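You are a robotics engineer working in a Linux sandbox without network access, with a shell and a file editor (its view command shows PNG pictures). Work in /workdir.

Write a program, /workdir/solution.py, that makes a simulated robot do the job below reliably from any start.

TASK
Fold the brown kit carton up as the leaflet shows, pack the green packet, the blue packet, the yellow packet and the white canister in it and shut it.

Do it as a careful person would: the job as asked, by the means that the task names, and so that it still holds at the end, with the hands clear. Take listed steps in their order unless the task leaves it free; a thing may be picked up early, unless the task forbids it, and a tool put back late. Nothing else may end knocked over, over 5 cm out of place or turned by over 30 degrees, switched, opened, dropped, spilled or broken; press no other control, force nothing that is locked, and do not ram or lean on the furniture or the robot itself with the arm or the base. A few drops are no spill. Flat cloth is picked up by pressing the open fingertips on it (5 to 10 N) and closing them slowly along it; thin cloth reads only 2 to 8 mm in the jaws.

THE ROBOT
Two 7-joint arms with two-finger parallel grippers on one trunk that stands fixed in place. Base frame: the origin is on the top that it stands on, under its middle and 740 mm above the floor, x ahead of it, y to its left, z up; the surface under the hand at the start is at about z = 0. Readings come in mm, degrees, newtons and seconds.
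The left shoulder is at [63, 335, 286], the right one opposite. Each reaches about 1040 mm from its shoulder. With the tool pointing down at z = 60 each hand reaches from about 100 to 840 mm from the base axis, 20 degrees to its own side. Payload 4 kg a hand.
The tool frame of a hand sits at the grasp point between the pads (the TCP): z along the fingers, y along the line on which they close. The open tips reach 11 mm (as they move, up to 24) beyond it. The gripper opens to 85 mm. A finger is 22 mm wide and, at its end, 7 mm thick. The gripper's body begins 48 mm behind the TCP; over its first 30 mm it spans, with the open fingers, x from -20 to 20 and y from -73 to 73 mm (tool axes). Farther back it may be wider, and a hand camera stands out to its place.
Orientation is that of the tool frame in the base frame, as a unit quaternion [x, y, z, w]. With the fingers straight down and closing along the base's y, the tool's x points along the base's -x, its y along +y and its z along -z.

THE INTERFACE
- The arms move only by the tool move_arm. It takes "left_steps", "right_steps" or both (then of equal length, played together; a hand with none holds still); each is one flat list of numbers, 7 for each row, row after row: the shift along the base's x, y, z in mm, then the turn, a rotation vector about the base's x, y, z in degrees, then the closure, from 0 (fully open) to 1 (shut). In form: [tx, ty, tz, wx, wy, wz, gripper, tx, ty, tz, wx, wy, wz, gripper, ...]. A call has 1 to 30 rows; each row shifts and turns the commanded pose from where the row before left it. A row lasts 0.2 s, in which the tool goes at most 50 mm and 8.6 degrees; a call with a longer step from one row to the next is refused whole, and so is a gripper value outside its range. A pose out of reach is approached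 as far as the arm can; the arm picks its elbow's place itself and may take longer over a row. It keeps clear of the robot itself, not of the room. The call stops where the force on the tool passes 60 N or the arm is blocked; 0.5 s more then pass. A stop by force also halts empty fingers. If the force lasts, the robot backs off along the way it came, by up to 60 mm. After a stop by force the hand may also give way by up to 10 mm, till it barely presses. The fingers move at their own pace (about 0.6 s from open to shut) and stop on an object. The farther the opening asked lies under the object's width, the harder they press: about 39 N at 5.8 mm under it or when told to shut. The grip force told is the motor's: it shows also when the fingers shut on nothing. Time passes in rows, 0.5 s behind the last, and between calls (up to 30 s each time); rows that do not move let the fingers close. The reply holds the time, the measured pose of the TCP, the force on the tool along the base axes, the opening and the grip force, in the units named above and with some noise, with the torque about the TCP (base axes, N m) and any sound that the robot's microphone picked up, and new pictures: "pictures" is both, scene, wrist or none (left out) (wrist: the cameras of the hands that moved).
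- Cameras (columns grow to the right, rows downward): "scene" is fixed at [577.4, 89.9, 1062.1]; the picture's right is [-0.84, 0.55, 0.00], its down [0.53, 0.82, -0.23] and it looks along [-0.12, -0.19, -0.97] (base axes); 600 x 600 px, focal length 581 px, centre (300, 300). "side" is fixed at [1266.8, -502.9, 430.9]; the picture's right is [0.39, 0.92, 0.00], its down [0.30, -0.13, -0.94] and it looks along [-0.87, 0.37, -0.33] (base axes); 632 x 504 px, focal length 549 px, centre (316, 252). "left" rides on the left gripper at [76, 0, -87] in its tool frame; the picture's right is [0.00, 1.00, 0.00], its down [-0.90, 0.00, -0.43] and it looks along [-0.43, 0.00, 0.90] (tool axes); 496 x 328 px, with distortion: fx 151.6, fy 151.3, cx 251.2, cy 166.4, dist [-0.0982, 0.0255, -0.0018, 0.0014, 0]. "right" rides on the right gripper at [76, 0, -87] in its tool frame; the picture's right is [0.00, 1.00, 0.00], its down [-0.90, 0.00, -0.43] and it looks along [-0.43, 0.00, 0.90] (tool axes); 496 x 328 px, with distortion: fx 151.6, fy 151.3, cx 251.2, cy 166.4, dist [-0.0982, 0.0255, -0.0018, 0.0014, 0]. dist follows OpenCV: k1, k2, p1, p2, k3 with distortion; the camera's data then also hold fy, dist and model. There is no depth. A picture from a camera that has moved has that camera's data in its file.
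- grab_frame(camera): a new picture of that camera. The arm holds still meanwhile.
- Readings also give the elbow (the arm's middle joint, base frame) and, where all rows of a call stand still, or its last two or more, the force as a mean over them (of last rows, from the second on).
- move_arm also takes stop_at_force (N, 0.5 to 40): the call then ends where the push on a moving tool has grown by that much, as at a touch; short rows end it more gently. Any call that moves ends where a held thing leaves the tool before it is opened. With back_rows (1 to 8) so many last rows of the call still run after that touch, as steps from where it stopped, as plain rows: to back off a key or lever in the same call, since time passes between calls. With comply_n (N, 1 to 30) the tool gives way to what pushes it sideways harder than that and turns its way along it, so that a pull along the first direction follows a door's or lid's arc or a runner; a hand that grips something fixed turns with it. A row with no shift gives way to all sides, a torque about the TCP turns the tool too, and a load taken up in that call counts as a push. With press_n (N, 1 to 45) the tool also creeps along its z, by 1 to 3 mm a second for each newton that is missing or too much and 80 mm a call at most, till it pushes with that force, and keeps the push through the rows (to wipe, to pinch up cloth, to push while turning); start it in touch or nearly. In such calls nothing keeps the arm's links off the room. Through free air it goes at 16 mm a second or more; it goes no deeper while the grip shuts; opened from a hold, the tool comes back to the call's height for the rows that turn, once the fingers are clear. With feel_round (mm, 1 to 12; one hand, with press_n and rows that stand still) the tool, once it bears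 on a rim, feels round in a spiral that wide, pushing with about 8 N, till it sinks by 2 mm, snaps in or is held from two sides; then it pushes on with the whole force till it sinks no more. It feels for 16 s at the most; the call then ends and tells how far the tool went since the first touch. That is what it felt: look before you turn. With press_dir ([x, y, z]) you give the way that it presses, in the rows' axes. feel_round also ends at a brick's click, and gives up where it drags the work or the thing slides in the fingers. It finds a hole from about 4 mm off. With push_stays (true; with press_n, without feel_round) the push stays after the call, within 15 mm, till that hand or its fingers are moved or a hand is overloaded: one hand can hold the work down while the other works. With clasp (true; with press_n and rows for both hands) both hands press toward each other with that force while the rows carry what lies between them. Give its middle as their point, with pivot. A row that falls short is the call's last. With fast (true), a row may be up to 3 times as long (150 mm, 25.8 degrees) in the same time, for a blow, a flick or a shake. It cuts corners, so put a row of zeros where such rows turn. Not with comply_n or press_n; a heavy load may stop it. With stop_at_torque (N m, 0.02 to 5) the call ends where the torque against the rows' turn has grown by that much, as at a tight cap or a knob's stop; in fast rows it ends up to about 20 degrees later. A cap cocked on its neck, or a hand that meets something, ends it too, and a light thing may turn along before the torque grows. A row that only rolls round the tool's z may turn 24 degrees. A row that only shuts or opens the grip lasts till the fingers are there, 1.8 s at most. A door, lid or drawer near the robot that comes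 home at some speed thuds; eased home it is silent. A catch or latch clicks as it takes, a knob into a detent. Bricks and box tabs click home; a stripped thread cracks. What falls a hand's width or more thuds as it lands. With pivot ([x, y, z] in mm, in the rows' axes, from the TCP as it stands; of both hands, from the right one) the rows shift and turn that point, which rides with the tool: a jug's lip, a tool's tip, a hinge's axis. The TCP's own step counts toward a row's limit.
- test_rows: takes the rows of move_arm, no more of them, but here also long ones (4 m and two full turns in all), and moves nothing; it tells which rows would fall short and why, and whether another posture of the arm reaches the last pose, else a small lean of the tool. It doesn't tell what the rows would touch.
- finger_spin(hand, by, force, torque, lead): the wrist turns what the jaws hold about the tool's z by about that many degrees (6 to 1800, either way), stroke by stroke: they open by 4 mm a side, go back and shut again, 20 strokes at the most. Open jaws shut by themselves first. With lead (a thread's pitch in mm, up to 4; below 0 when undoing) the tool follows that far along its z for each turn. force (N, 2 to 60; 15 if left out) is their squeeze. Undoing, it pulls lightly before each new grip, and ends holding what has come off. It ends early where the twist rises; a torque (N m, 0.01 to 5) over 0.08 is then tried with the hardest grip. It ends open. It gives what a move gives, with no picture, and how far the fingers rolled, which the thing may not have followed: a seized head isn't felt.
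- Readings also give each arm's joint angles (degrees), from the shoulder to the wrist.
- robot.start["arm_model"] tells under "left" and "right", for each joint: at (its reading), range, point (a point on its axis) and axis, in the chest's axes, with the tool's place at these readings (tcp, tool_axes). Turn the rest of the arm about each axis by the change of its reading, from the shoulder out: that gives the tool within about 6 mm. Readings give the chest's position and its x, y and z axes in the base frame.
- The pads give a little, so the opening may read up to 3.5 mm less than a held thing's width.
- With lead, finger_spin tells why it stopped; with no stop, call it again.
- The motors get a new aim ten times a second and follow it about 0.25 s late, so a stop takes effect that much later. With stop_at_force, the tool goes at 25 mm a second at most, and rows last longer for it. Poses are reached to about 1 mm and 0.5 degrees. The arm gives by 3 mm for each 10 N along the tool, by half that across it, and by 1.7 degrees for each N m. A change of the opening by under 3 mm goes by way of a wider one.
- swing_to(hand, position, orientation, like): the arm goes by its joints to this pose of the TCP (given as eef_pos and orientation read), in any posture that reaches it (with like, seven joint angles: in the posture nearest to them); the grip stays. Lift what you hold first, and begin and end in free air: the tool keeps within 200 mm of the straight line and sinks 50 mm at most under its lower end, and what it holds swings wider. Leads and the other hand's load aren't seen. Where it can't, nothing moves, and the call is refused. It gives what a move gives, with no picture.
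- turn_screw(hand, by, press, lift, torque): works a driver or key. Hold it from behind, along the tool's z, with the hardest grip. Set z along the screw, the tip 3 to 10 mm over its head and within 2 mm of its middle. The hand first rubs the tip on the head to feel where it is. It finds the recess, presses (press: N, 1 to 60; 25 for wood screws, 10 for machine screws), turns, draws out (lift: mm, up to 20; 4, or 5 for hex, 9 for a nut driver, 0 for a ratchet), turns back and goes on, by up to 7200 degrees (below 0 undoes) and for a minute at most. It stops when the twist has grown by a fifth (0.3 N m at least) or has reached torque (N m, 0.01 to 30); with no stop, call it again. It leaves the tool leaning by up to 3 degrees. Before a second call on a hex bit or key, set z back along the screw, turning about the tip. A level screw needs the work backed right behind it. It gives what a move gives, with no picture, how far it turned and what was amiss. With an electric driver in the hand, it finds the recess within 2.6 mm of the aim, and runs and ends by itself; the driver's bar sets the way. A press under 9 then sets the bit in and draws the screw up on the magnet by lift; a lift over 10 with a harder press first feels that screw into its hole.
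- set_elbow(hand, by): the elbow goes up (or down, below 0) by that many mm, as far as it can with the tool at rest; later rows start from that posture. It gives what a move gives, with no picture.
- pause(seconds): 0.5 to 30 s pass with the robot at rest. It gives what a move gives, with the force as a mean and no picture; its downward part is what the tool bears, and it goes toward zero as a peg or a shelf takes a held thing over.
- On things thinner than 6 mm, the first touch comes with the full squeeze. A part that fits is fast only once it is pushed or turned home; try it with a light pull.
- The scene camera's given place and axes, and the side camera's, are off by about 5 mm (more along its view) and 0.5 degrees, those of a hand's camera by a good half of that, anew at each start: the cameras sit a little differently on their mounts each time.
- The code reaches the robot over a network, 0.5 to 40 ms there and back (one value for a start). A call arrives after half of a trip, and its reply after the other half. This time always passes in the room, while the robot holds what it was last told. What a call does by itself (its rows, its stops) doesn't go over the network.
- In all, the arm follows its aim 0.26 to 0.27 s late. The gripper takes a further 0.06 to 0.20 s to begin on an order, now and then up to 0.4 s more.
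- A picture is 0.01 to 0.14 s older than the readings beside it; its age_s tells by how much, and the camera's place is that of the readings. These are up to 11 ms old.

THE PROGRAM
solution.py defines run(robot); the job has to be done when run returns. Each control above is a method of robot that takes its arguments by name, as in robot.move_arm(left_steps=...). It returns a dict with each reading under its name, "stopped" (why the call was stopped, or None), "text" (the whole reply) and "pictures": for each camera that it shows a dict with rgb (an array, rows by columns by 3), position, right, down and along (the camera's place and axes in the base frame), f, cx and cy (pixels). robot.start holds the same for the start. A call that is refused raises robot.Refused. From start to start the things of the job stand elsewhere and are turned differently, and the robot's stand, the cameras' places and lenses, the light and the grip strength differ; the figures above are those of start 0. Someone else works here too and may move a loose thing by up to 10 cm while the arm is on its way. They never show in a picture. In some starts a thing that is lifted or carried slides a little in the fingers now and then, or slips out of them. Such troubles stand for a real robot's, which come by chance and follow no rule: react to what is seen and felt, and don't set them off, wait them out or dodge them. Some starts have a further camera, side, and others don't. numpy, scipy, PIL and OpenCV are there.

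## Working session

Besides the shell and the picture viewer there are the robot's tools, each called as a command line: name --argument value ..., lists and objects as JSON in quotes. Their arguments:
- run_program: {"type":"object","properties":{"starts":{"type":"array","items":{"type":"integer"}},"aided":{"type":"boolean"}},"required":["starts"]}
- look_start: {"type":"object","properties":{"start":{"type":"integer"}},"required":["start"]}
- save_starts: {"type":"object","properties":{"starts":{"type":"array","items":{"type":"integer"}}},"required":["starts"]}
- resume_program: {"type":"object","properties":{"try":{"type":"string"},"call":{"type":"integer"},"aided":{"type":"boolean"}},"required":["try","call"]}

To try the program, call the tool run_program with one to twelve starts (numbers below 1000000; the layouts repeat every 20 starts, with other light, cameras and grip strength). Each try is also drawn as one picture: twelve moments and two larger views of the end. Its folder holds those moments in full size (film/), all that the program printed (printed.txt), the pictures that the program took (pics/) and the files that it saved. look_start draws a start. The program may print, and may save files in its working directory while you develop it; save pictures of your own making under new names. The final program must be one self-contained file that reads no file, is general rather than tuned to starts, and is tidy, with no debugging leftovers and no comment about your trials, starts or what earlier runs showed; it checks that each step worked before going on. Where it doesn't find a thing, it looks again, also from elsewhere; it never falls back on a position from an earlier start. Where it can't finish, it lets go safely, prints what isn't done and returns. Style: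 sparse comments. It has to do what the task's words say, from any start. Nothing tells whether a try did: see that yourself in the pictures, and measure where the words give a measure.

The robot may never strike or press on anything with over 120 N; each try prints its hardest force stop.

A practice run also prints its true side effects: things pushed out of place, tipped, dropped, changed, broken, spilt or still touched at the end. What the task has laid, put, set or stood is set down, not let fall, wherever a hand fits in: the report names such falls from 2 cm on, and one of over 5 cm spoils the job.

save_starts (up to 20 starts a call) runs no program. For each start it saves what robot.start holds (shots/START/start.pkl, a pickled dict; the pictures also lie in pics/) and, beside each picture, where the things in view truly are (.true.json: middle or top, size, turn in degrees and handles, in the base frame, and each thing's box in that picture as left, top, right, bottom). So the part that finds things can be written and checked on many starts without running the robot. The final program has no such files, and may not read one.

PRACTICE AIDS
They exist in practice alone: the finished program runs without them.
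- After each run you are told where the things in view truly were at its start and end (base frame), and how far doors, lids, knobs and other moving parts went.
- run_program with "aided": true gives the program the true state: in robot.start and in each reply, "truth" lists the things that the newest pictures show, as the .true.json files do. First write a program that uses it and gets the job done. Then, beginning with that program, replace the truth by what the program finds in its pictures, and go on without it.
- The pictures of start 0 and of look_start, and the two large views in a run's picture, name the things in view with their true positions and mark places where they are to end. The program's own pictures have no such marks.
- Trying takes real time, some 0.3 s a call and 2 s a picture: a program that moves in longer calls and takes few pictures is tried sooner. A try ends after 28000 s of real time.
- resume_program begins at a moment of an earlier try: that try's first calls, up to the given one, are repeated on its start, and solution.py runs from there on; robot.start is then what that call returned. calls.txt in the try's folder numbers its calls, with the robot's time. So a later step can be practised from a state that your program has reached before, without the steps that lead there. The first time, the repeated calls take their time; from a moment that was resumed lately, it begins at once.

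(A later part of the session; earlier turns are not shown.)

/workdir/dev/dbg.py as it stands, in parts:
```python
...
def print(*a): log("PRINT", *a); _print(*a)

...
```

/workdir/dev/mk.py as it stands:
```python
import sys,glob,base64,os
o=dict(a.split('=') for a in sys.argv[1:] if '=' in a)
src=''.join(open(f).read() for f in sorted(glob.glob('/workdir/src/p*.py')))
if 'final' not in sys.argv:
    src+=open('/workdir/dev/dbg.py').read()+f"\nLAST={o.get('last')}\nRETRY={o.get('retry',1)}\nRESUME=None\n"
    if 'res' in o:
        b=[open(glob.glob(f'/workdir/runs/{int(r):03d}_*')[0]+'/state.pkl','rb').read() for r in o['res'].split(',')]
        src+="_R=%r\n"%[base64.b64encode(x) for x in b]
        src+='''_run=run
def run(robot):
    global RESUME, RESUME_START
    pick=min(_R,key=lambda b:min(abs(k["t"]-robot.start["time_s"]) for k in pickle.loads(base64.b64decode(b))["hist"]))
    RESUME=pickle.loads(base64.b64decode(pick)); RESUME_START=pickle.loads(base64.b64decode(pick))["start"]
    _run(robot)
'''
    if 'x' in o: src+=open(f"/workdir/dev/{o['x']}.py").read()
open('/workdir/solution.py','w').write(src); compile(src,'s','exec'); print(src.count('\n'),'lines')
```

View /workdir/runs/045_start18/film.png

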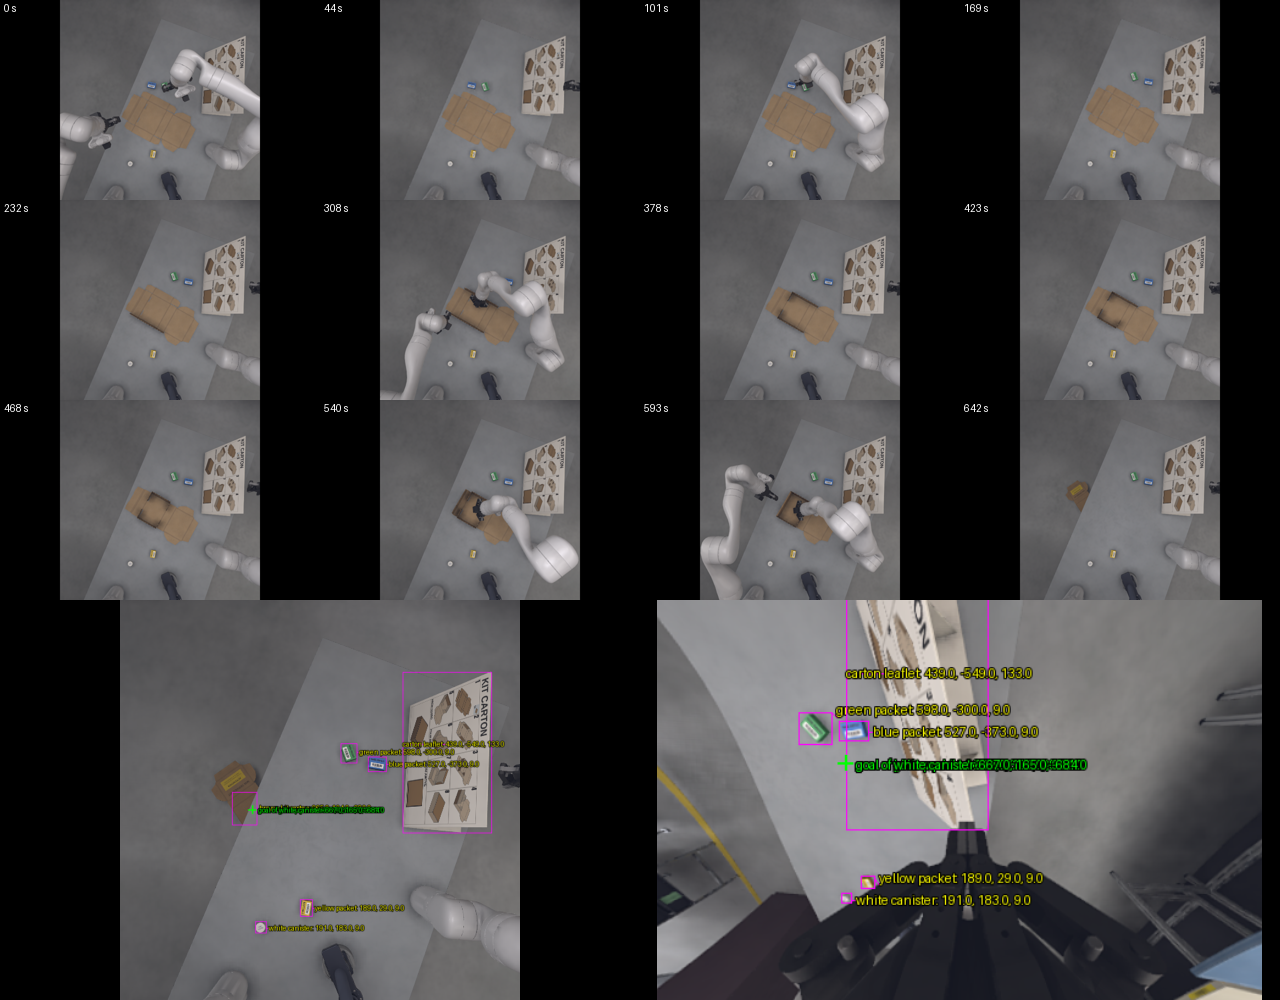

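```bash
cd /workdir; cat src/p3_see.py
```

```text
# ---------------------------------------------------------------- seeing

CARD_WARMTH = 0.13
CAMERA_DOUBT = {"scene": (6, 0.5), "side": (6, 0.5), "left": (2.5, 0.3), "right": (2.5, 0.3)}


def grow(mask, pixels):
    return cv2.dilate(mask.astype(np.uint8), np.ones((2 * pixels + 1,) * 2, np.uint8)) > 0


def fill(image, points, value):
    if np.isfinite(points).all():
        cv2.fillConvexPoly(image, np.round(16 * hull(points)).astype(np.int32), value, shift=4)


def sample(image, uv):
    flat = np.nan_to_num(uv, nan=-9).reshape(-1, 2)
    grid = np.resize(flat, (-(-len(flat) // 1024), 1024, 2)).astype(np.float32)
    values = cv2.remap(image, grid, None, cv2.INTER_LINEAR, borderValue=float("nan"))
    return values.ravel()[:len(flat)].reshape(uv.shape[:-1])


class Camera:
    """The lens of a camera, its colour cast and the error of its mount."""

    def __init__(self, name, picture):
        self.name = name
        self.focal = vec(picture["f"], picture.get("fy", picture["f"]))
        self.centre = vec(picture["cx"], picture["cy"]) - 0.5
        self.dist = vec(*picture.get("dist", [0] * 5))
        self.error = np.zeros(6)
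        rgb = picture["rgb"].reshape(-1, 3) + 1.0
        chroma = rgb / rgb.mean(1, keepdims=True)
        lit = (rgb.mean(1) > 50) & (rgb.max(1) < 245)
        self.cast = np.median(chroma[lit], 0)
        for _ in range(3):
            self.cast = np.median(chroma[lit & (np.abs(chroma - self.cast).max(1) < 0.05)], 0)
        rows, columns = picture["rgb"].shape[:2]
        self.coarse = self.rays(np.stack(np.meshgrid(np.arange(1.5, columns, 4), np.arange(1.5, rows, 4)), -1))

    def distort(self, xy):
        k1, k2, p1, p2, k3 = self.dist
        x, y = xy[..., 0], xy[..., 1]
        r2 = x * x + y * y
        scale = np.where(r2 < 9, 1 + r2 * (k1 + r2 * (k2 + r2 * k3)), np.nan)
        return np.stack([x * scale + 2 * p1 * x * y + p2 * (r2 + 2 * x * x),
                         y * scale + 2 * p2 * x * y + p1 * (r2 + 2 * y * y)], -1)

    def rays(self, uv):
        seen = (uv - self.centre) / self.focal
        xy = seen.copy()
        for _ in range(25):
            xy += 0.5 * np.nan_to_num(seen - self.distort(xy))
        rays = np.concatenate([xy, np.ones_like(xy[..., :1])], -1)
        return rays / norm(rays)[..., None]


class View:
    """One picture, sorted by colour, with the parts that the robot hides marked blind."""

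    def __init__(self, camera, picture, balls):
        self.camera = camera
        self.given = pose(np.column_stack([picture[k] for k in ("right", "down", "along")]), picture["position"])
        rgb = picture["rgb"].astype(np.float32) / camera.cast.astype(np.float32)
        self.bright = rgb.mean(2)
        red, green, blue = np.moveaxis(rgb / (3 * self.bright[..., None] + 6), -1, 0)
        self.warmth = red - blue
        self.neutral = np.maximum(np.abs(self.warmth), np.abs(green - 1 / 3)) < 0.05
        self.colours = {
            "green packet": green - np.maximum(red, blue) > 0.035,
            "blue packet": (blue - red > 0.09) & (self.bright > 0.25 * np.median(self.bright)),
            "yellow packet": (self.warmth > 0.08) & (green - blue > 0.6 * self.warmth + 0.016),
        }
        self.dark = (self.bright < 0.6 * np.median(self.bright)) & (self.warmth < 0.05)
        self.hidden = self.covered_by(balls)
        self.card = self.board = None

    def pose(self, error=None):
        error = self.camera.error if error is None else error
        return self.given @ pose(Rotation.from_rotvec(np.radians(error[3:])).as_matrix(), error[:3])

    def project(self, points, error=None):
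        T = self.pose(error)
        local = (points - T[:3, 3]) @ T[:3, :3]
        depth = np.where(local[..., 2:] > 5, local[..., 2:], np.nan)
        return self.camera.distort(local[..., :2] / depth) * self.camera.focal + self.camera.centre

    def point_at(self, uv, z):
        T = self.pose()
        ray = T[:3, :3] @ self.camera.rays(uv)
        return T[:3, 3] + ray * (z - T[2, 3]) / min(ray[2], -1e-3)

    def full_size(self, coarse):
        return cv2.resize(coarse.astype(np.uint8), self.bright.shape[::-1], interpolation=cv2.INTER_NEAREST) > 0

    def covered_by(self, balls):
        centres = apply(np.linalg.inv(self.given), balls[:, :3])
        along = self.camera.coarse @ centres.T
        return self.full_size(((along > 0) & (norm(centres) ** 2 - along ** 2 < balls[:, 3] ** 2)).any(-1))

    def covered_by_leaflet(self, leaflet, margin=20):
        T = np.linalg.inv(leaflet) @ self.pose()
        rays = self.camera.coarse @ T[:3, :3].T
        normals = vec(X, -X, Y, Z, -Z, (0, -0.883, 0.470))
        gaps = vec(210, 210, 96, 265, -margin, 85) + margin - normals @ T[:3, 3]
        speed = rays @ normals.T + 1e-9
        enter, leave = np.where(speed < 0, gaps / speed, 0).max(-1), np.where(speed > 0, gaps / speed, 1e9).min(-1)
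        return self.full_size(enter < leave)

    def sort_out(self, leaflet):
        """Make the card image: 1 on card, 0 off it and NaN where the picture cannot tell."""
        if leaflet is not None:
            self.hidden = self.hidden | self.covered_by_leaflet(leaflet)
        coloured = cv2.morphologyEx(sum(self.colours.values()).astype(np.uint8), cv2.MORPH_OPEN, np.ones((2, 2)))
        blind = self.hidden | grow(self.dark, 1) | grow(coloured, 3)
        self.card = np.where(blind, np.nan, np.clip(self.warmth / CARD_WARMTH, -0.2, 1.2)).astype(np.float32)

    def draw(self, slabs):
        """Number each pixel by the panel seen there, from 1."""
        image = np.zeros(self.bright.shape, np.uint8)
        eye = self.given[:3, 3]
        order = sorted(enumerate(slabs.values(), 1), key=lambda s: (s[1][..., 2].max() > 8, -norm(s[1].mean((0, 1)) - eye)))
        for number, slab in order:
            rim = slab + np.linspace(0, 1, 4, endpoint=False)[:, None, None, None] * (np.roll(slab, -1, 1) - slab)
            uv = self.project(rim.reshape(-1, 3))
            uv = uv[np.isfinite(uv).all(1)]
            if len(uv) > 2:
                fill(image, uv, number)
        return image


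def match_on_table(views, image_of, points, weights, cell):
    """The table pose at which weighted sample points best match an image of evidence (-1 to 1)."""
    xs, ys = np.arange(-700, 1300, cell), np.arange(-1400, 1400, cell)
    grid = np.stack(np.meshgrid(xs, ys, indexing="ij"), -1)
    images = [image_of(view) for view in views]
    maps = {}
    for z in set(points[:, 2]):
        spots = np.concatenate([grid, np.full(grid.shape[:2] + (1,), z)], -1)
        seen = np.stack([sample(image, view.project(spots)) for view, image in zip(views, images)])
        maps[z] = np.nansum(seen, 0) / (np.isfinite(seen).sum(0) + 0.5)
    rim = int(norm(points[:, :2]).max() / cell) + 1
    best = -np.inf, None
    for yaw in np.arange(0, 360, cell / 2):
        total = 0
        for (i, j), z, weight in zip(np.round(points @ turn(Z, yaw).T / cell).astype(int)[:, :2] + rim, points[:, 2], weights):
            total = total + weight * maps[z][i:len(xs) - 2 * rim + i, j:len(ys) - 2 * rim + j]
        i, j = np.unravel_index(total.argmax(), total.shape)
        if total[i, j] > best[0]:
            best = total[i, j], vec(xs[i + rim], ys[j + rim], yaw)
    return best[0] / np.abs(weights).sum(), best[1]


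def find_carton(views, carton):
    """Search the whole table for a carton that is folded as far as this one."""
    slabs = carton.moved((0, 0, 0)).slabs().values()
    grid = np.stack(np.meshgrid(np.arange(-325, 215, 20), np.arange(-170, 171, 20)), -1).reshape(-1, 2)
    away = np.stack([outside(hull(slab.reshape(-1, 3)), grid) for slab in slabs])
    heights = vec(*[10 * round(slab[..., 2].mean() / 10) + CARD for slab in slabs])
    points = np.column_stack([grid, np.where(away < 1, heights[:, None], CARD).max(0)])
    near = away.min(0) < 35
    score, place = match_on_table(views, lambda view: 2 * np.clip(view.card, 0, 1) - 1,
                                  points[near], np.where(away.min(0)[near] < 1, 1.0, -1.0), 10)
    return carton.moved(place) if score > 0.35 else None


def find_leaflet(views, carton):
    def paper(view):
        warm = np.clip((cv2.blur(view.warmth, (5, 5)) - 0.022) / 0.012, -1, 1)
        return np.where(view.hidden | view.dark | grow(view.draw(carton.slabs()), 4), np.nan, warm).astype(np.float32)

    across, up = np.meshgrid(np.linspace(-255, 255, 18), np.linspace(-0.08, 1.08, 8))
    across, up = across.ravel(), up.ravel()
    points = np.column_stack([across, -96 + 141 * up - 10 * (up < 0), np.maximum(0, 265 * up)])
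    on_board = (np.abs(across) < 210) & (up > 0) & (up < 1)
    score, place = match_on_table(views, paper, points, np.where(on_board, 1.0, -0.6), 12)
    return on_table(*place) if score > 0.22 else None


def outline_samples():
    names, ends = [], []
    for name, panel in PANELS.items():
        for a, b in zip(panel.outline, np.roll(panel.outline, -1, 0)):
            length = norm(b - a)
            for t in np.arange(5, length - 3, 7):
                names.append(name)
                ends.append((a + (b - a) * t / length, a + (b - a) * (t + 2) / length))
    return vec(*[list(PANELS).index(name) for name in names]).astype(int), vec(*ends)


EDGE_PANEL, EDGE_ENDS = outline_samples()


def panel_points(carton, panel, points):
    frames = carton.panel_frames()
    T = np.stack([frames[name] for name in PANELS])[panel]
    return (T[:, :3, :3] @ points[..., None])[..., 0] + T[:, :3, 3]


def measure_edges(view, carton, reach):
    """Find the carton's silhouette within reach pixels of where the model has it."""
    shape = (view.draw(carton.slabs()) > 0).astype(np.float32)
    faces = np.stack([at_height(EDGE_ENDS[:, 0], z) for z in (0.1, CARD)])
    uv = np.stack([view.project(panel_points(carton, EDGE_PANEL, face)) for face in faces])
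    ahead = view.project(panel_points(carton, EDGE_PANEL, at_height(EDGE_ENDS[:, 1], CARD))) - uv[1]
    normal = ahead[:, ::-1] * (1, -1) / norm(ahead)[:, None]
    normal *= np.where(sample(shape, uv[1] + 3 * normal) > sample(shape, uv[1] - 3 * normal), -1, 1)[:, None]
    outer = (((uv[1] - uv[0]) * normal).sum(1) > 0).astype(int), np.arange(len(normal))
    points, uv = faces[outer], uv[outer]
    model = sample(shape, uv[:, None] + vec(-4, -1.5, 1.7, 3, 5)[:, None] * normal[:, None])
    keep = (model[:, :2].min(1) > 0.6) & (model[:, 2:].max(1) < 0.3)
    steps = np.arange(-reach - 4, reach + 4.1, 0.5)
    windows = np.lib.stride_tricks.sliding_window_view(
        sample(view.card, uv[:, None] + steps[:, None] * normal[:, None]), 17, axis=1)
    drop = np.nan_to_num(windows[..., :8].mean(-1) - windows[..., 9:].mean(-1))
    at = (drop - 0.01 * np.abs(steps[8:-8])).argmax(1)
    window = windows[np.arange(len(at)), at]
    inner, beyond = window[:, :3].mean(1), window[:, -3:].mean(1)
    keep &= np.isfinite(window).all(1)
    in_sight = keep.sum()
    keep &= (inner > 0.65) & (beyond < 0.3)
    cover = (window[keep] - beyond[keep, None]) / (inner - beyond)[keep, None]
    offset = steps[at[keep]] + 0.5 * cover.sum(1) - 0.25
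    return EDGE_PANEL[keep], points[keep], normal[keep], (uv[keep] * normal[keep]).sum(1) + offset, in_sight


def fit_carton(views, carton, loose=(), calibrate=False, reaches=(8, 4, 2)):
    """Fit the carton's place, the loose bends and, if asked, the camera mounts to the silhouettes.

    Also gives the share of the outline in sight that lies where the fitted model has it.
    """
    cameras = list({view.camera for view in views}) if calibrate else []
    start = np.concatenate([carton.place, [carton.bends[name] for name in loose], np.zeros(6 * len(cameras))])
    doubt = np.concatenate([(10, 10, 4), [5] * len(loose), *[np.repeat(CAMERA_DOUBT[c.name], 3) for c in cameras]])
    x = np.concatenate([start[:3 + len(loose)], *[c.error for c in cameras]])

    def unpack(x):
        for camera, error in zip(cameras, x[3 + len(loose):].reshape(-1, 6)):
            camera.error = error
        return carton.moved(x[:3]).bent(dict(zip(loose, x[3:])))

    def misses(x):
        model = unpack(x)
        found = [((view.project(panel_points(model, panel, points)) * normal).sum(1) - seen)
                 for view, (panel, points, normal, seen, _) in zip(views, edges)]
        return np.concatenate([np.nan_to_num(np.concatenate(found)), 0.7 * (x - start) / doubt])

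    for reach in reaches:
        edges = [measure_edges(view, unpack(x), reach) for view in views]
        x = least_squares(misses, x, loss="cauchy", f_scale=0.25 * reach, x_scale=doubt, max_nfev=12).x
    return unpack(x), (np.abs(misses(x)[:-len(x)]) < 1.2).sum() / max(20, sum(e[-1] for e in edges))


def misfit(views, carton, regions):
    """How badly a model explains the pictures' colour and shading within the given regions."""
    slabs, total = carton.slabs(), 0.0
    for view, region in zip(views, regions):
        panel = view.draw(slabs)[region]
        shade = np.log(view.bright[region] + 5)
        mean = np.bincount(panel, shade) / np.maximum(np.bincount(panel), 1)
        total += np.abs(np.clip(view.card[region], 0, 1) - (panel > 0)).sum()
        total += 3 * np.minimum(np.abs(shade - mean[panel]), 0.25).sum()
    return total


def choose(views, models):
    """The index of the model that the pictures bear out best."""
    regions = []
    for view in views:
        drawn = np.stack([view.draw(model.slabs()) for model in models])
        regions.append(grow((drawn != drawn[0]).any(0), 4) & np.isfinite(view.card))
    return int(np.argmin([misfit(views, model, regions) for model in models]))


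def thing_outline(name):
    thing = THINGS[name]
    if thing.length == thing.width:
        return np.column_stack([cos(np.arange(0, 360, 30)), sin(np.arange(0, 360, 30))]) * thing.width / 2
    return rectangle(-thing.length, thing.length, -thing.width, thing.width) / 2


def blobs(mask):
    mask = cv2.morphologyEx(mask.astype(np.uint8), cv2.MORPH_CLOSE, np.ones((3, 3)))
    contours = cv2.findContours(mask, cv2.RETR_EXTERNAL, cv2.CHAIN_APPROX_SIMPLE)[0]
    pixel = rectangle(-0.3, 0.3, -0.3, 0.3)
    return [hull((c + pixel).reshape(-1, 2)) for c in contours if cv2.contourArea(cv2.convexHull(c)) > 25]


def share(mask, polygon):
    inside = np.zeros(mask.shape, np.uint8)
    fill(inside, polygon, 1)
    return mask[inside > 0].mean()


def middle(polygon):
    m = cv2.moments(polygon.astype(np.float32))
    return vec(m["m10"], m["m01"]) / m["m00"]


def overlap(a, b):
    a, b = a.astype(np.float32), b.astype(np.float32)
    both = cv2.intersectConvexConvex(a, b)[0]
    return both / (cv2.contourArea(a) + cv2.contourArea(b) - both)


def sightings(view, name, white, blind):
    """Blobs that have the thing's colour and silhouette, as (weight, x, y, yaw)."""
    outline = thing_outline(name)
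    shapes = [np.vstack([at_height(outline, 0), at_height(outline, THING_HEIGHT)])]
    if name in view.colours:
        colour, yaws = view.colours[name], np.arange(0, 180, 4)
        candidates = [blob for blob in blobs(colour) + blobs(colour | white)
                      if share(colour, blob) > 0.2 and share(white, blob) > 0.06]
    else:
        packets = np.zeros(white.shape, np.uint8)
        for blob in itertools.chain(*map(blobs, view.colours.values())):
            fill(packets, blob, 1)
        candidates, yaws = blobs(white & view.neutral & ~grow(packets, 1)), [0]
        shapes.append(at_height(outline, THING_HEIGHT))
    found = []
    for blob in candidates:
        centre, tried = middle(blob), []
        if np.isnan(sample(blind, blob)).any() or norm(view.point_at(centre, 0)) > 1100:
            continue
        for shape, yaw in itertools.product(shapes, yaws):
            spot = view.point_at(centre, shape[:, 2].mean())
            uv = view.project(apply(on_table(*spot[:2], yaw), shape))
            if np.isfinite(uv).all():
                drawn = hull(uv)
                off = middle(drawn) - centre
                tried.append((overlap(drawn - off, blob), yaw, *(centre - off), spot[2]))
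        if tried and max(tried)[0] > 0.72:
            fit, yaw, u, v, z = max(tried)
            spot, eye = view.point_at(vec(u, v), z), view.given[:3, 3]
            steep = eye[2] / norm(eye - spot)
            found.append(((fit - 0.68) * steep ** 2 * np.sqrt(cv2.contourArea(blob.astype(np.float32))), *spot[:2], yaw))
    return found


def find_things(views, carton, names):
    """The place (x, y, yaw) of each of these things that the views show."""
    raised = {name: slab for name, slab in carton.slabs().items() if slab[..., 2].max() > 60}
    seen = {name: [] for name in names}
    for view in views:
        blind = view.hidden | (view.draw(raised) > 0)
        blind[[0, 1, -2, -1]] = blind[:, [0, 1, -2, -1]] = True
        ground = cv2.medianBlur(np.clip(view.bright, 0, 255).astype(np.uint8), 61)
        white = (view.bright > 1.2 * np.maximum(ground, np.median(view.bright))) & (view.warmth < 0.09)
        for name in names:
            seen[name] += sightings(view, name, white, np.where(blind, np.nan, 0).astype(np.float32))
    places = {}
    for name in names:
        found = vec(*seen[name])
        if len(found):
            agree = norm(found[:, None, 1:3] - found[:, 1:3]) < 20
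            weight, x, y, yaw = found[agree[(agree @ found[:, 0]).argmax()]].T
            weight = weight ** 2 / (weight ** 2).sum()
            places[name] = vec(weight @ x, weight @ y, atan(weight @ sin(2 * yaw), weight @ cos(2 * yaw)) / 2)
    return places
```

```bash
cd /workdir; cat > solution.py <<'EOF'
import numpy as np
def show(r, tag):
    t = {x["name"].replace("brown kit carton", "").strip(): x for x in r.get("truth", [])}
    print(tag, r.get("left_eef_pos"), r.get("left_grip_width"), r.get("left_force"), [(k, t[k].get("now", t[k].get("centre"))) for k in ("", "front wall", "wall top", "inner wall") if k in t])
def run(robot):
    g = 1 - 30/85
    r = robot.move_arm(left_steps=[0,0,0,0,0,0,1]*2, pictures="both"); show(r, "shut")
    robot.grab_frame(camera="side")
    r = robot.move_arm(left_steps=[0,0,0,0,0,0,g]*4, pictures="both"); show(r, "open")
    robot.grab_frame(camera="side")
    for i in range(3):
        r = robot.move_arm(left_steps=[0,0,33,0,0,0,g]+[0,0,0,0,0,0,g]*2, pictures="both"); show(r, "up")
        robot.grab_frame(camera="side")
EOF
```

```text
(no output)
```

resume_program --try "045_start18" --call 319 --aided true

```text
start 18: the program ran to its end; ended at 619 s after 10 calls; force stops 0; side effects: kit carton front is still touched; kit carton inner is still touched; picture: runs/046_start18/film.png
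truly, at the start (base frame, mm): brown kit carton middle [407.0, -48.0, 2.0], turned 129.0 degrees; green packet middle [557.0, -217.0, 9.0], turned 176.0 degrees; brown kit carton inside top [405.0, -49.0, 3.0], turned 129.0 degrees; blue packet middle [603.0, -136.0, 9.0], turned -126.0 degrees; yellow packet middle [189.0, 29.0, 9.0], turned -33.0 degrees; white canister middle [191.0, 183.0, 9.0], turned 89.0 degrees; brown kit carton left back ear middle [405.0, -198.0, 2.0], turned to 0.0 degrees (shut 90.0, open 0.0); brown kit carton left side middle [480.0, -138.0, 2.0], turned to 0.0 degrees (shut 90.0, open 0.0); brown kit carton left lid wing middle [325.0, -249.0, 2.0], turned to 0.0 degrees (shut 90.0, open 0.0); brown kit carton right front ear middle [410.0, 104.0, 2.0], turned to -0.0 degrees (shut 90.0, open 0.0); brown kit carton left front ear middle [555.0, -77.0, 2.0], turned to -0.0 degrees (shut 90.0, open 0.0); brown kit carton back wall middle [332.0, -108.0, 2.0], turned to -0.0 degrees (shut 90.0, open 0.0); brown kit carton inner wall middle [525.0, 48.0, 2.0], turned to -0.0 degrees (shut 90.0, open 0.0); brown kit carton wall top middle [503.0, 30.0, 2.0], turned to -0.0 degrees (shut 90.0, open 0.0); brown kit carton front wall middle [482.0, 13.0, 2.0], turned to -0.0 degrees (shut 90.0, open 0.0); brown kit carton right side middle [334.0, 43.0, 2.0], turned to 0.0 degrees (shut 90.0, open 0.0)
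truly, at the end (base frame, mm): brown kit carton middle [462.0, -77.0, 76.0], turned 127.0 degrees; green packet middle [598.0, -300.0, 9.0], turned 176.0 degrees; brown kit carton inside top [460.0, -78.0, 77.0], turned 127.0 degrees; blue packet middle [527.0, -373.0, 9.0], turned -124.0 degrees; yellow packet middle [189.0, 29.0, 9.0], turned -33.0 degrees; white canister middle [191.0, 183.0, 9.0], turned 89.0 degrees; brown kit carton wall top middle [504.0, -44.0, 146.0], turned to 59.1 degrees (shut 90.0, open 0.0); brown kit carton inner wall middle [495.0, -51.0, 124.0], turned to 86.4 degrees (shut 90.0, open 0.0); brown kit carton front wall middle [512.0, -39.0, 121.0], turned to 86.8 degrees (shut 90.0, open 0.0); brown kit carton left front ear middle [546.0, -92.0, 120.0], turned to 89.3 degrees (shut 90.0, open 0.0); brown kit carton right side middle [400.0, -8.0, 100.0], turned to 88.1 degrees (shut 90.0, open 0.0); brown kit carton left side middle [512.0, -155.0, 100.0], turned to 88.1 degrees (shut 90.0, open 0.0); brown kit carton right back ear middle [363.0, -70.0, 81.0], turned to 87.0 degrees (shut 90.0, open 0.0); brown kit carton left back ear middle [442.0, -173.0, 81.0], turned to 87.0 degrees (shut 90.0, open 0.0); brown kit carton back wall middle [388.0, -133.0, 49.0], turned to 1.3 degrees (shut 90.0, open 0.0); brown kit carton lid middle [318.0, -186.0, 27.0], turned to 1.5 degrees (shut 90.0, open 0.0)
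truly, parts that move: brown kit carton left back ear turns from 90 (shut) to 0 (open) degrees: 0 at the start, -13.5 to 152.1 on the way, 87 at the end; brown kit carton left side turns from 90 (shut) to 0 (open) degrees: 0 at the start, 0 to 141.1 on the way, 88.1 at the end; brown kit carton left lid wing turns from 90 (shut) to 0 (open) degrees: 0 at the start, 0 to 0 on the way, 0 at the end; brown kit carton right front ear turns from 90 (shut) to 0 (open) degrees: -0 at the start, -13.6 to 152.5 on the way, 89.3 at the end; brown kit carton left front ear turns from 90 (shut) to 0 (open) degrees: -0 at the start, -13.6 to 154.6 on the way, 89.3 at the end; brown kit carton back wall turns from 90 (shut) to 0 (open) degrees: -0 at the start, -0.7 to 1.3 on the way, 1.3 at the end; brown kit carton inner wall turns from 90 (shut) to 0 (open) degrees: -0 at the start, -1.6 to 111.3 on the way, 86.4 at the end; brown kit carton wall top turns from 90 (shut) to 0 (open) degrees: -0 at the start, -0 to 98.3 on the way, 59.1 at the end
shut [501.6, -43.5, 35.9] 9.3 [-0.5, 0.5, 3.5] [('', [448.0, -86.0, 2.0]), ('front wall', 90.0), ('wall top', 69.1), ('inner wall', 111.0)]
open [501.5, -43.5, 34.9] 31.0 [-0.2, 0.5, -0.4] [('', [455.0, -80.0, 2.0]), ('front wall', 87.7), ('wall top', 63.6), ('inner wall', 89.9)]
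up [501.5, -43.8, 67.2] 31.0 [0.5, -0.1, 0.0] [('', [458.0, -79.0, 26.0]), ('front wall', 87.4), ('wall top', 61.5), ('inner wall', 89.0)]
up [500.6, -44.6, 99.5] 31.0 [1.6, 0.3, -0.4] [('', [458.0, -79.0, 51.0]), ('front wall', 87.1), ('wall top', 60.3), ('inner wall', 87.9)]
up [501.2, -44.7, 133.0] 31.0 [0.7, 0.4, 0.7] [('', [462.0, -77.0, 76.0]), ('front wall', 86.8), ('wall top', 59.1), ('inner wall', 86.4)]
```

```bash
cd /workdir; wc -l dev/prim.py dev/e13.py dev/e10.py dev/e14.py; grep -n "def " dev/prim.py dev/e13.py dev/e10.py | cut -c1-150; grep -l "click" runs/*/printed.txt
```

```text
  122 dev/prim.py
   26 dev/e13.py
   20 dev/e10.py
   15 dev/e14.py
  183 total
dev/prim.py:2:def lean(u,a,x=None):
dev/prim.py:4:def gfor(gap): return 1-gap/85.
dev/prim.py:5:def hold_path(b,p,u,a=20,depth=17,f=1):
dev/prim.py:7:def hold(b,h,p,u,a=20,fs=(1,)):
dev/prim.py:10:def unhold(b,h): b.run(**{h:b.lift[h]})
dev/prim.py:11:def edge(b,hinge,u,f=1):
dev/prim.py:13:def load(b,h,E,u,r,force):
dev/prim.py:21:def crack(b,h,E,u,r,rise,force,shrink=0):
dev/prim.py:29:def ramp_path(E,r,a1,pre=8,lam=20,r1=None):
dev/prim.py:36:def fold(b,h,hinge,u,r,a1,dwell=0,lam=20):
dev/prim.py:38:    def path(E): return ramp_path(E,r,60,6,lam,rr)+[E(rr*cd(a)+1.5*sd(a),HZ+rr*sd(a)-1.5*cd(a),lam*np.clip((160-a)/60,0,1)) for a in np
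dev/prim.py:45:def ear_path(b,sx,sy,f,gap=48,end=23,z0=11):
dev/prim.py:47:    def c(a,z=z0):
dev/prim.py:53:def ears(b,h,sy):
dev/prim.py:57:def sides_ears(b):
dev/prim.py:67:def front(b,h='left',o='right'):
dev/prim.py:81:def lock(b,h='left'):
dev/prim.py:83:    def K(gap,lam,zA,xA,f):
dev/prim.py:94:def find(b,name):
dev/prim.py:98:def pack(b,name,h=None):
dev/prim.py:101:    def V(f1,f2):
dev/prim.py:110:def park(b,h):
dev/prim.py:113:def carry(b,h,o,yaw):
dev/prim.py:115:    def V(f):
dev/e13.py:1:def lift_back(b):
dev/e13.py:5:    def K(t,g,up=0,y=88.5):
dev/e13.py:13:def shut(b):
dev/e13.py:14:    def E(d,z,lam=0): return b.W(A(-71.5-d,20,z),lean(-X,lam),G,[-11,0,24])
dev/e13.py:15:    def over(f,r=112,lam=25): return E(-(r*sd(f)-1.5*cd(f)),50.7+r*cd(f)+1.5*sd(f),lam*np.clip((90-f)/50,0.6,1))
dev/e13.py:23:def run(robot):
dev/e10.py:1:def run(robot):
dev/e10.py:3:    def E(d,z,lam=0): return b.W(A(-71.5-d,y,z),lean(-X,lam),G,[-11,0,24])
dev/e10.py:4:    def over(f,r=112,lam=25): return E(-(r*sd(f)-1.5*cd(f)),50.7+r*cd(f)+1.5*sd(f),lam)
dev/e10.py:9:    def Tk(psi,gam,lam=8,rho=26,out=0):
runs/031_start18/printed.txt
runs/032_start18/printed.txt
runs/036_start18/printed.txt
runs/039_start18/printed.txt
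runs/040_start18/printed.txt
```

```bash
cd /workdir; sed -n 67,93p dev/prim.py | cut -c1-260; cut -c1-200 runs/031_start18/printed.txt | tail -22;  cut -c1-200 runs/036_start18/printed.txt | head -30; ls runs/046_start18/pics | head -30
```

```text
def front(b,h='left',o='right'):
    b.refit(); E=edge(b,(71.5,0),X); r=103.5
    Q=ramp_path(E,r,60,r1=85,lam=25)
    Q2=[E(85*cd(a),HZ+85*sd(a),25) for a in np.arange(65,96,5)]
    Q3=[E(-3-35*sd(be)+1.5*cd(be),50.8+35*cd(be)+1.5*sd(be),25*min(1,(130-be)/60)) for be in np.arange(15,91,15)]
    b.prep(h,[Q[::4]+Q3[::2]]); hold(b,o,(-25,0),-X,25)
    crack(b,h,E,X,r,50,11,shrink=3); b.refit()
    b.run(**{h:Q+Q2}); b.log('95','l'); b.look()
    b.run(**{h:Q3[:3]}); b.log('be45','l'); b.look()
    b.run(**{h:Q3[3:]}); b.log('be90','l'); b.look()
    for z in(40,30):
        b.run(**{h:[E(-44,z,0)]},step=4); b.log('dn','l'); b.look()
    b.pause(5)
    b.run(**{h:[E(-38,55),E(0,90),E(30,120)]},step=15); b.look('rel',('side','scene'))
def lock(b,h='left'):
    b.refit()
    def K(gap,lam,zA,xA,f):
        R=lean(X,lam,Y*f); t=A(cd(lam),0,-sd(lam))
        return b.W(A(xA,0,zA)+t*gap/2,R,gfor(gap))
    f=(1,-1)[b.prep(h,[[K(55,20,90,75,f),K(55,20,55,38,f),K(20,0,20,60,f)] for f in(1,-1)])]
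    b.run(**{h:[K(55,20,90,80,f)]*2}); b.run(**{h:[K(55,20,70,72,f),K(55,20,56,38,f)]},step=8); b.log('K','l'); b.look()
    for gap,lam,z in((55,20,50),(40,20,48),(40,20,40),(34,14,30),(28,8,24),(22,3,19),(16,0,17)):
        b.run(**{h:[K(gap,lam,z,max(37,73.5-gap*cd(lam)),f)]},step=4,hold=2); b.log((gap,lam,z),'l'); b.look()
    p,R,g=K(10,0,17,63.3,f)
    b.run(**{h:[(p,R,1)]},hold=4); b.log('shut'); b.look()
    b.run(**{h:[(p,R,.6)]},hold=3); b.run(**{h:[(p+Z*110,R,.6)]}); b.look('rel',('side','left','scene'))
ITEMS={'green packet':(38,(-30,29)),'blue packet':(38,(-30,-29)),'yellow packet':(30,(25,29)),'white canister':(30,(25,-29))}
LOOK  [-1. -1.  2.] -136.0 0 lid=18 rbe=87
562 15 l:[68.2 -1.2 32.7] F[-0.  1.  0.] w9.9 r:[-54.7   0.4 154.1] F[0. 1. 0.]
LOOK  [-1. -1.  2.] -136.0 0 
LOOK rel [-1. -1.  2.] -136.0 0 
LOOK free [0. 0. 2.] -136.0 0 
578 90 r:[-80.7   0.3 161.5] F[-1. -1. -0.]
LOOK  [0. 0. 2.] -136.0 0 
580 30 r:[-26.4  -0.2 144. ] F[ 0. -0.  0.]
LOOK  [0. 0. 2.] -136.0 0 
582 50 r:[  3.8  -2.1 119.4] F[0. 0. 0.]
LOOK  [0. 0. 2.] -136.0 0 
584 60 r:[ 14.8  -1.8 104.9] F[0. 0. 1.]
LOOK  [0. 0. 2.] -136.0 0 
585 70 r:[22.3 -0.2 88.9] F[ 1. -1. -0.]
LOOK  [0. 0. 2.] -136.0 0 
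586 80 r:[27.5  0.7 70.7] F[-0. -0.  0.]
LOOK  [0. 0. 2.] -136.0 0 
588 85 r:[28.9  0.5 61.4] F[ 1. -0. -0.]
LOOK  [0. 0. 2.] -136.0 0 
589 90 r:[28.8  1.  51.6] F[ 0. -1.  0.]
LOOK  [0. 0. 2.] -136.0 0 
LOOK end [0. 0. 2.] -136.0 0 
resumed 515.6 515.6
LOOK  [ 1. -1.  2.] -136.0 0 lbe=88 llw=83 ls=89 lf=50 rbe=87 rlw=84 rs=89 wt=79
522.4 swing left 1 margin 4 [ 42.   4.   0. 131.   0.  45. -86.] 
  ! ['heard: click, click']
LOOK  [1. 0. 3.] -136.0 1 bw=40 iw=101 lid=5 rlw=90
LOOK rel [0. 0. 2.] -136.0 0 bw=10 lid=-2 rlw=84
548 held l:[ 75.7 -84.2  52.6] F[-1.  0. 11.]
556 90 l:[ 76.7 -84.1  52.5] F[ 0.  0. 12.] r:[-81.2  26.3 164.5] F[-1. -1.  0.]
LOOK  [3. 2. 2.] -138.0 1 bw=81 iw=99 lid=10 rbe=89
558 30 l:[ 76.6 -84.   52.5] F[ 1. -1. 12.] r:[-26.3  25.3 145.1] F[-1. -0. -0.]
LOOK  [4. 3. 2.] -138.0 1 bw=90 lbe=90 lid=27
560 50 l:[ 76.3 -84.   52.5] F[-1.  0. 11.] r:[  2.3  24.9 123.9] F[-0.  0.  2.]
LOOK  [4. 3. 2.] -138.0 0 llw=85 lid=47
561 65 l:[ 76.2 -84.   52.5] F[-1.  0. 11.] r:[ 18.   25.1 100.5] F[-0.  0.  1.]
LOOK  [4. 3. 2.] -138.0 0 llw=87 lid=62 rlw=87
LOOK up [4. 3. 2.] -138.0 0 bw=48 llw=83 lid=33 rlw=85
366_left.json
366_left.png
366_scene.json
366_scene.png
367_side.json
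367_side.png
368_left.json
368_left.png
368_scene.json
368_scene.png
369_side.json
369_side.png
370_left.json
370_left.png
370_scene.json
370_scene.png
371_side.json
371_side.png
372_left.json
372_left.png
372_scene.json
372_scene.png
373_side.json
373_side.png
374_left.json
374_left.png
374_scene.json
374_scene.png
375_side.json
375_side.png
```

```bash
cd /workdir; cut -c1-170 runs/031_start18/printed.txt | head -24; for r in 028 029 030; do echo $r; grep -E "wt=|iw=|be[49]|dn|rel" runs/${r}_*/printed.txt | cut -c1-150 | head -24; done; python3 -c "
from PIL import Image
a=Image.open('runs/046_start18/pics/366_left.png').crop((100,40,400,240)).resize((900,600),Image.LANCZOS)
b=Image.open('runs/046_start18/pics/367_side.png')
m=Image.new('RGB',(900+632,600)); m.paste(a,(0,0)); m.paste(b,(900,0)); m.save('tmp/m.png')"
```

```text
resumed 526.4 526.4
535.7 swing left 1 margin 4 [ 42.   4.   0. 131.   0.  45. -86.] 
  ! ['heard: click, click']
540 pinch l:[69.2 -0.3 32.9] F[-0.  2. -0.] w9.9 r:[-405.2  344.2  356.3] F[ 0.  0. -0.]
551 up 8.0 r:[-247.5   -0.2   69.5] F[-4. -1.  0.]
LOOK crack [0. 0. 2.] -136.0 0 fw=90 iw=100 lbe=88 llw=83 ls=89 lf=101 rlw=84 rs=89 wt=80
560 90 l:[68.2 -1.2 32.7] F[-1. -0.  0.] w9.9 r:[-80.7   0.6 161.1] F[-0.  0.  1.]
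LOOK  [-1. -1.  2.] -136.0 0 lid=18 rbe=87
562 15 l:[68.2 -1.2 32.7] F[-0.  1.  0.] w9.9 r:[-54.7   0.4 154.1] F[0. 1. 0.]
LOOK  [-1. -1.  2.] -136.0 0 
LOOK rel [-1. -1.  2.] -136.0 0 
LOOK free [0. 0. 2.] -136.0 0 
578 90 r:[-80.7   0.3 161.5] F[-1. -1. -0.]
LOOK  [0. 0. 2.] -136.0 0 
580 30 r:[-26.4  -0.2 144. ] F[ 0. -0.  0.]
LOOK  [0. 0. 2.] -136.0 0 
582 50 r:[  3.8  -2.1 119.4] F[0. 0. 0.]
LOOK  [0. 0. 2.] -136.0 0 
584 60 r:[ 14.8  -1.8 104.9] F[0. 0. 1.]
LOOK  [0. 0. 2.] -136.0 0 
585 70 r:[22.3 -0.2 88.9] F[ 1. -1. -0.]
LOOK  [0. 0. 2.] -136.0 0 
586 80 r:[27.5  0.7 70.7] F[-0. -0.  0.]
LOOK  [0. 0. 2.] -136.0 0 
028
LOOK  [0. 0. 2.] -135.0 0 iw=99 lbe=88 llw=104 ls=89 rbe=87 rs=89
LOOK  [ 1. -2.  2.] -127.0 0 wt=80
029
030
LOOK  [0. 0. 2.] -135.0 0 iw=100 lbe=88 llw=146 ls=89 rbe=87 rs=89
LOOK  [ 1. -1.  2.] -136.0 0 wt=79
```

View /workdir/tmp/m.png

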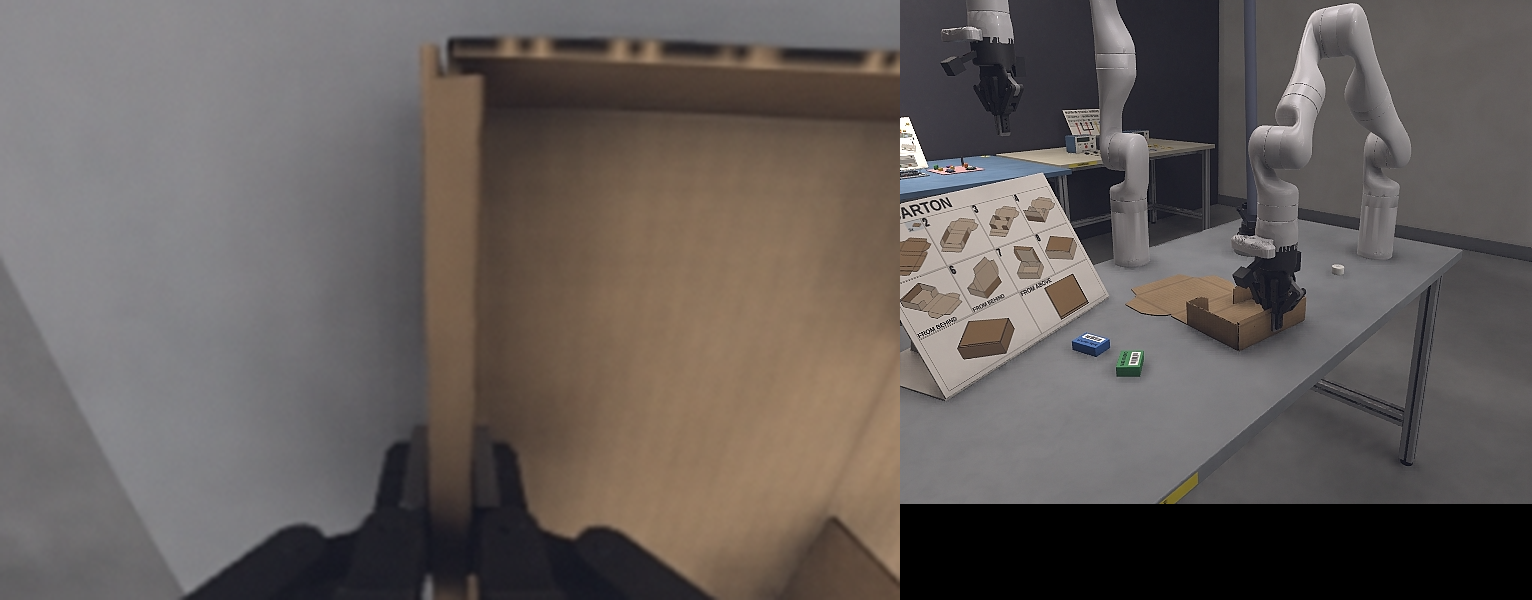

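```bash
cd /workdir; python3 dev/mk.py last=1
```

```text
1853 lines
```

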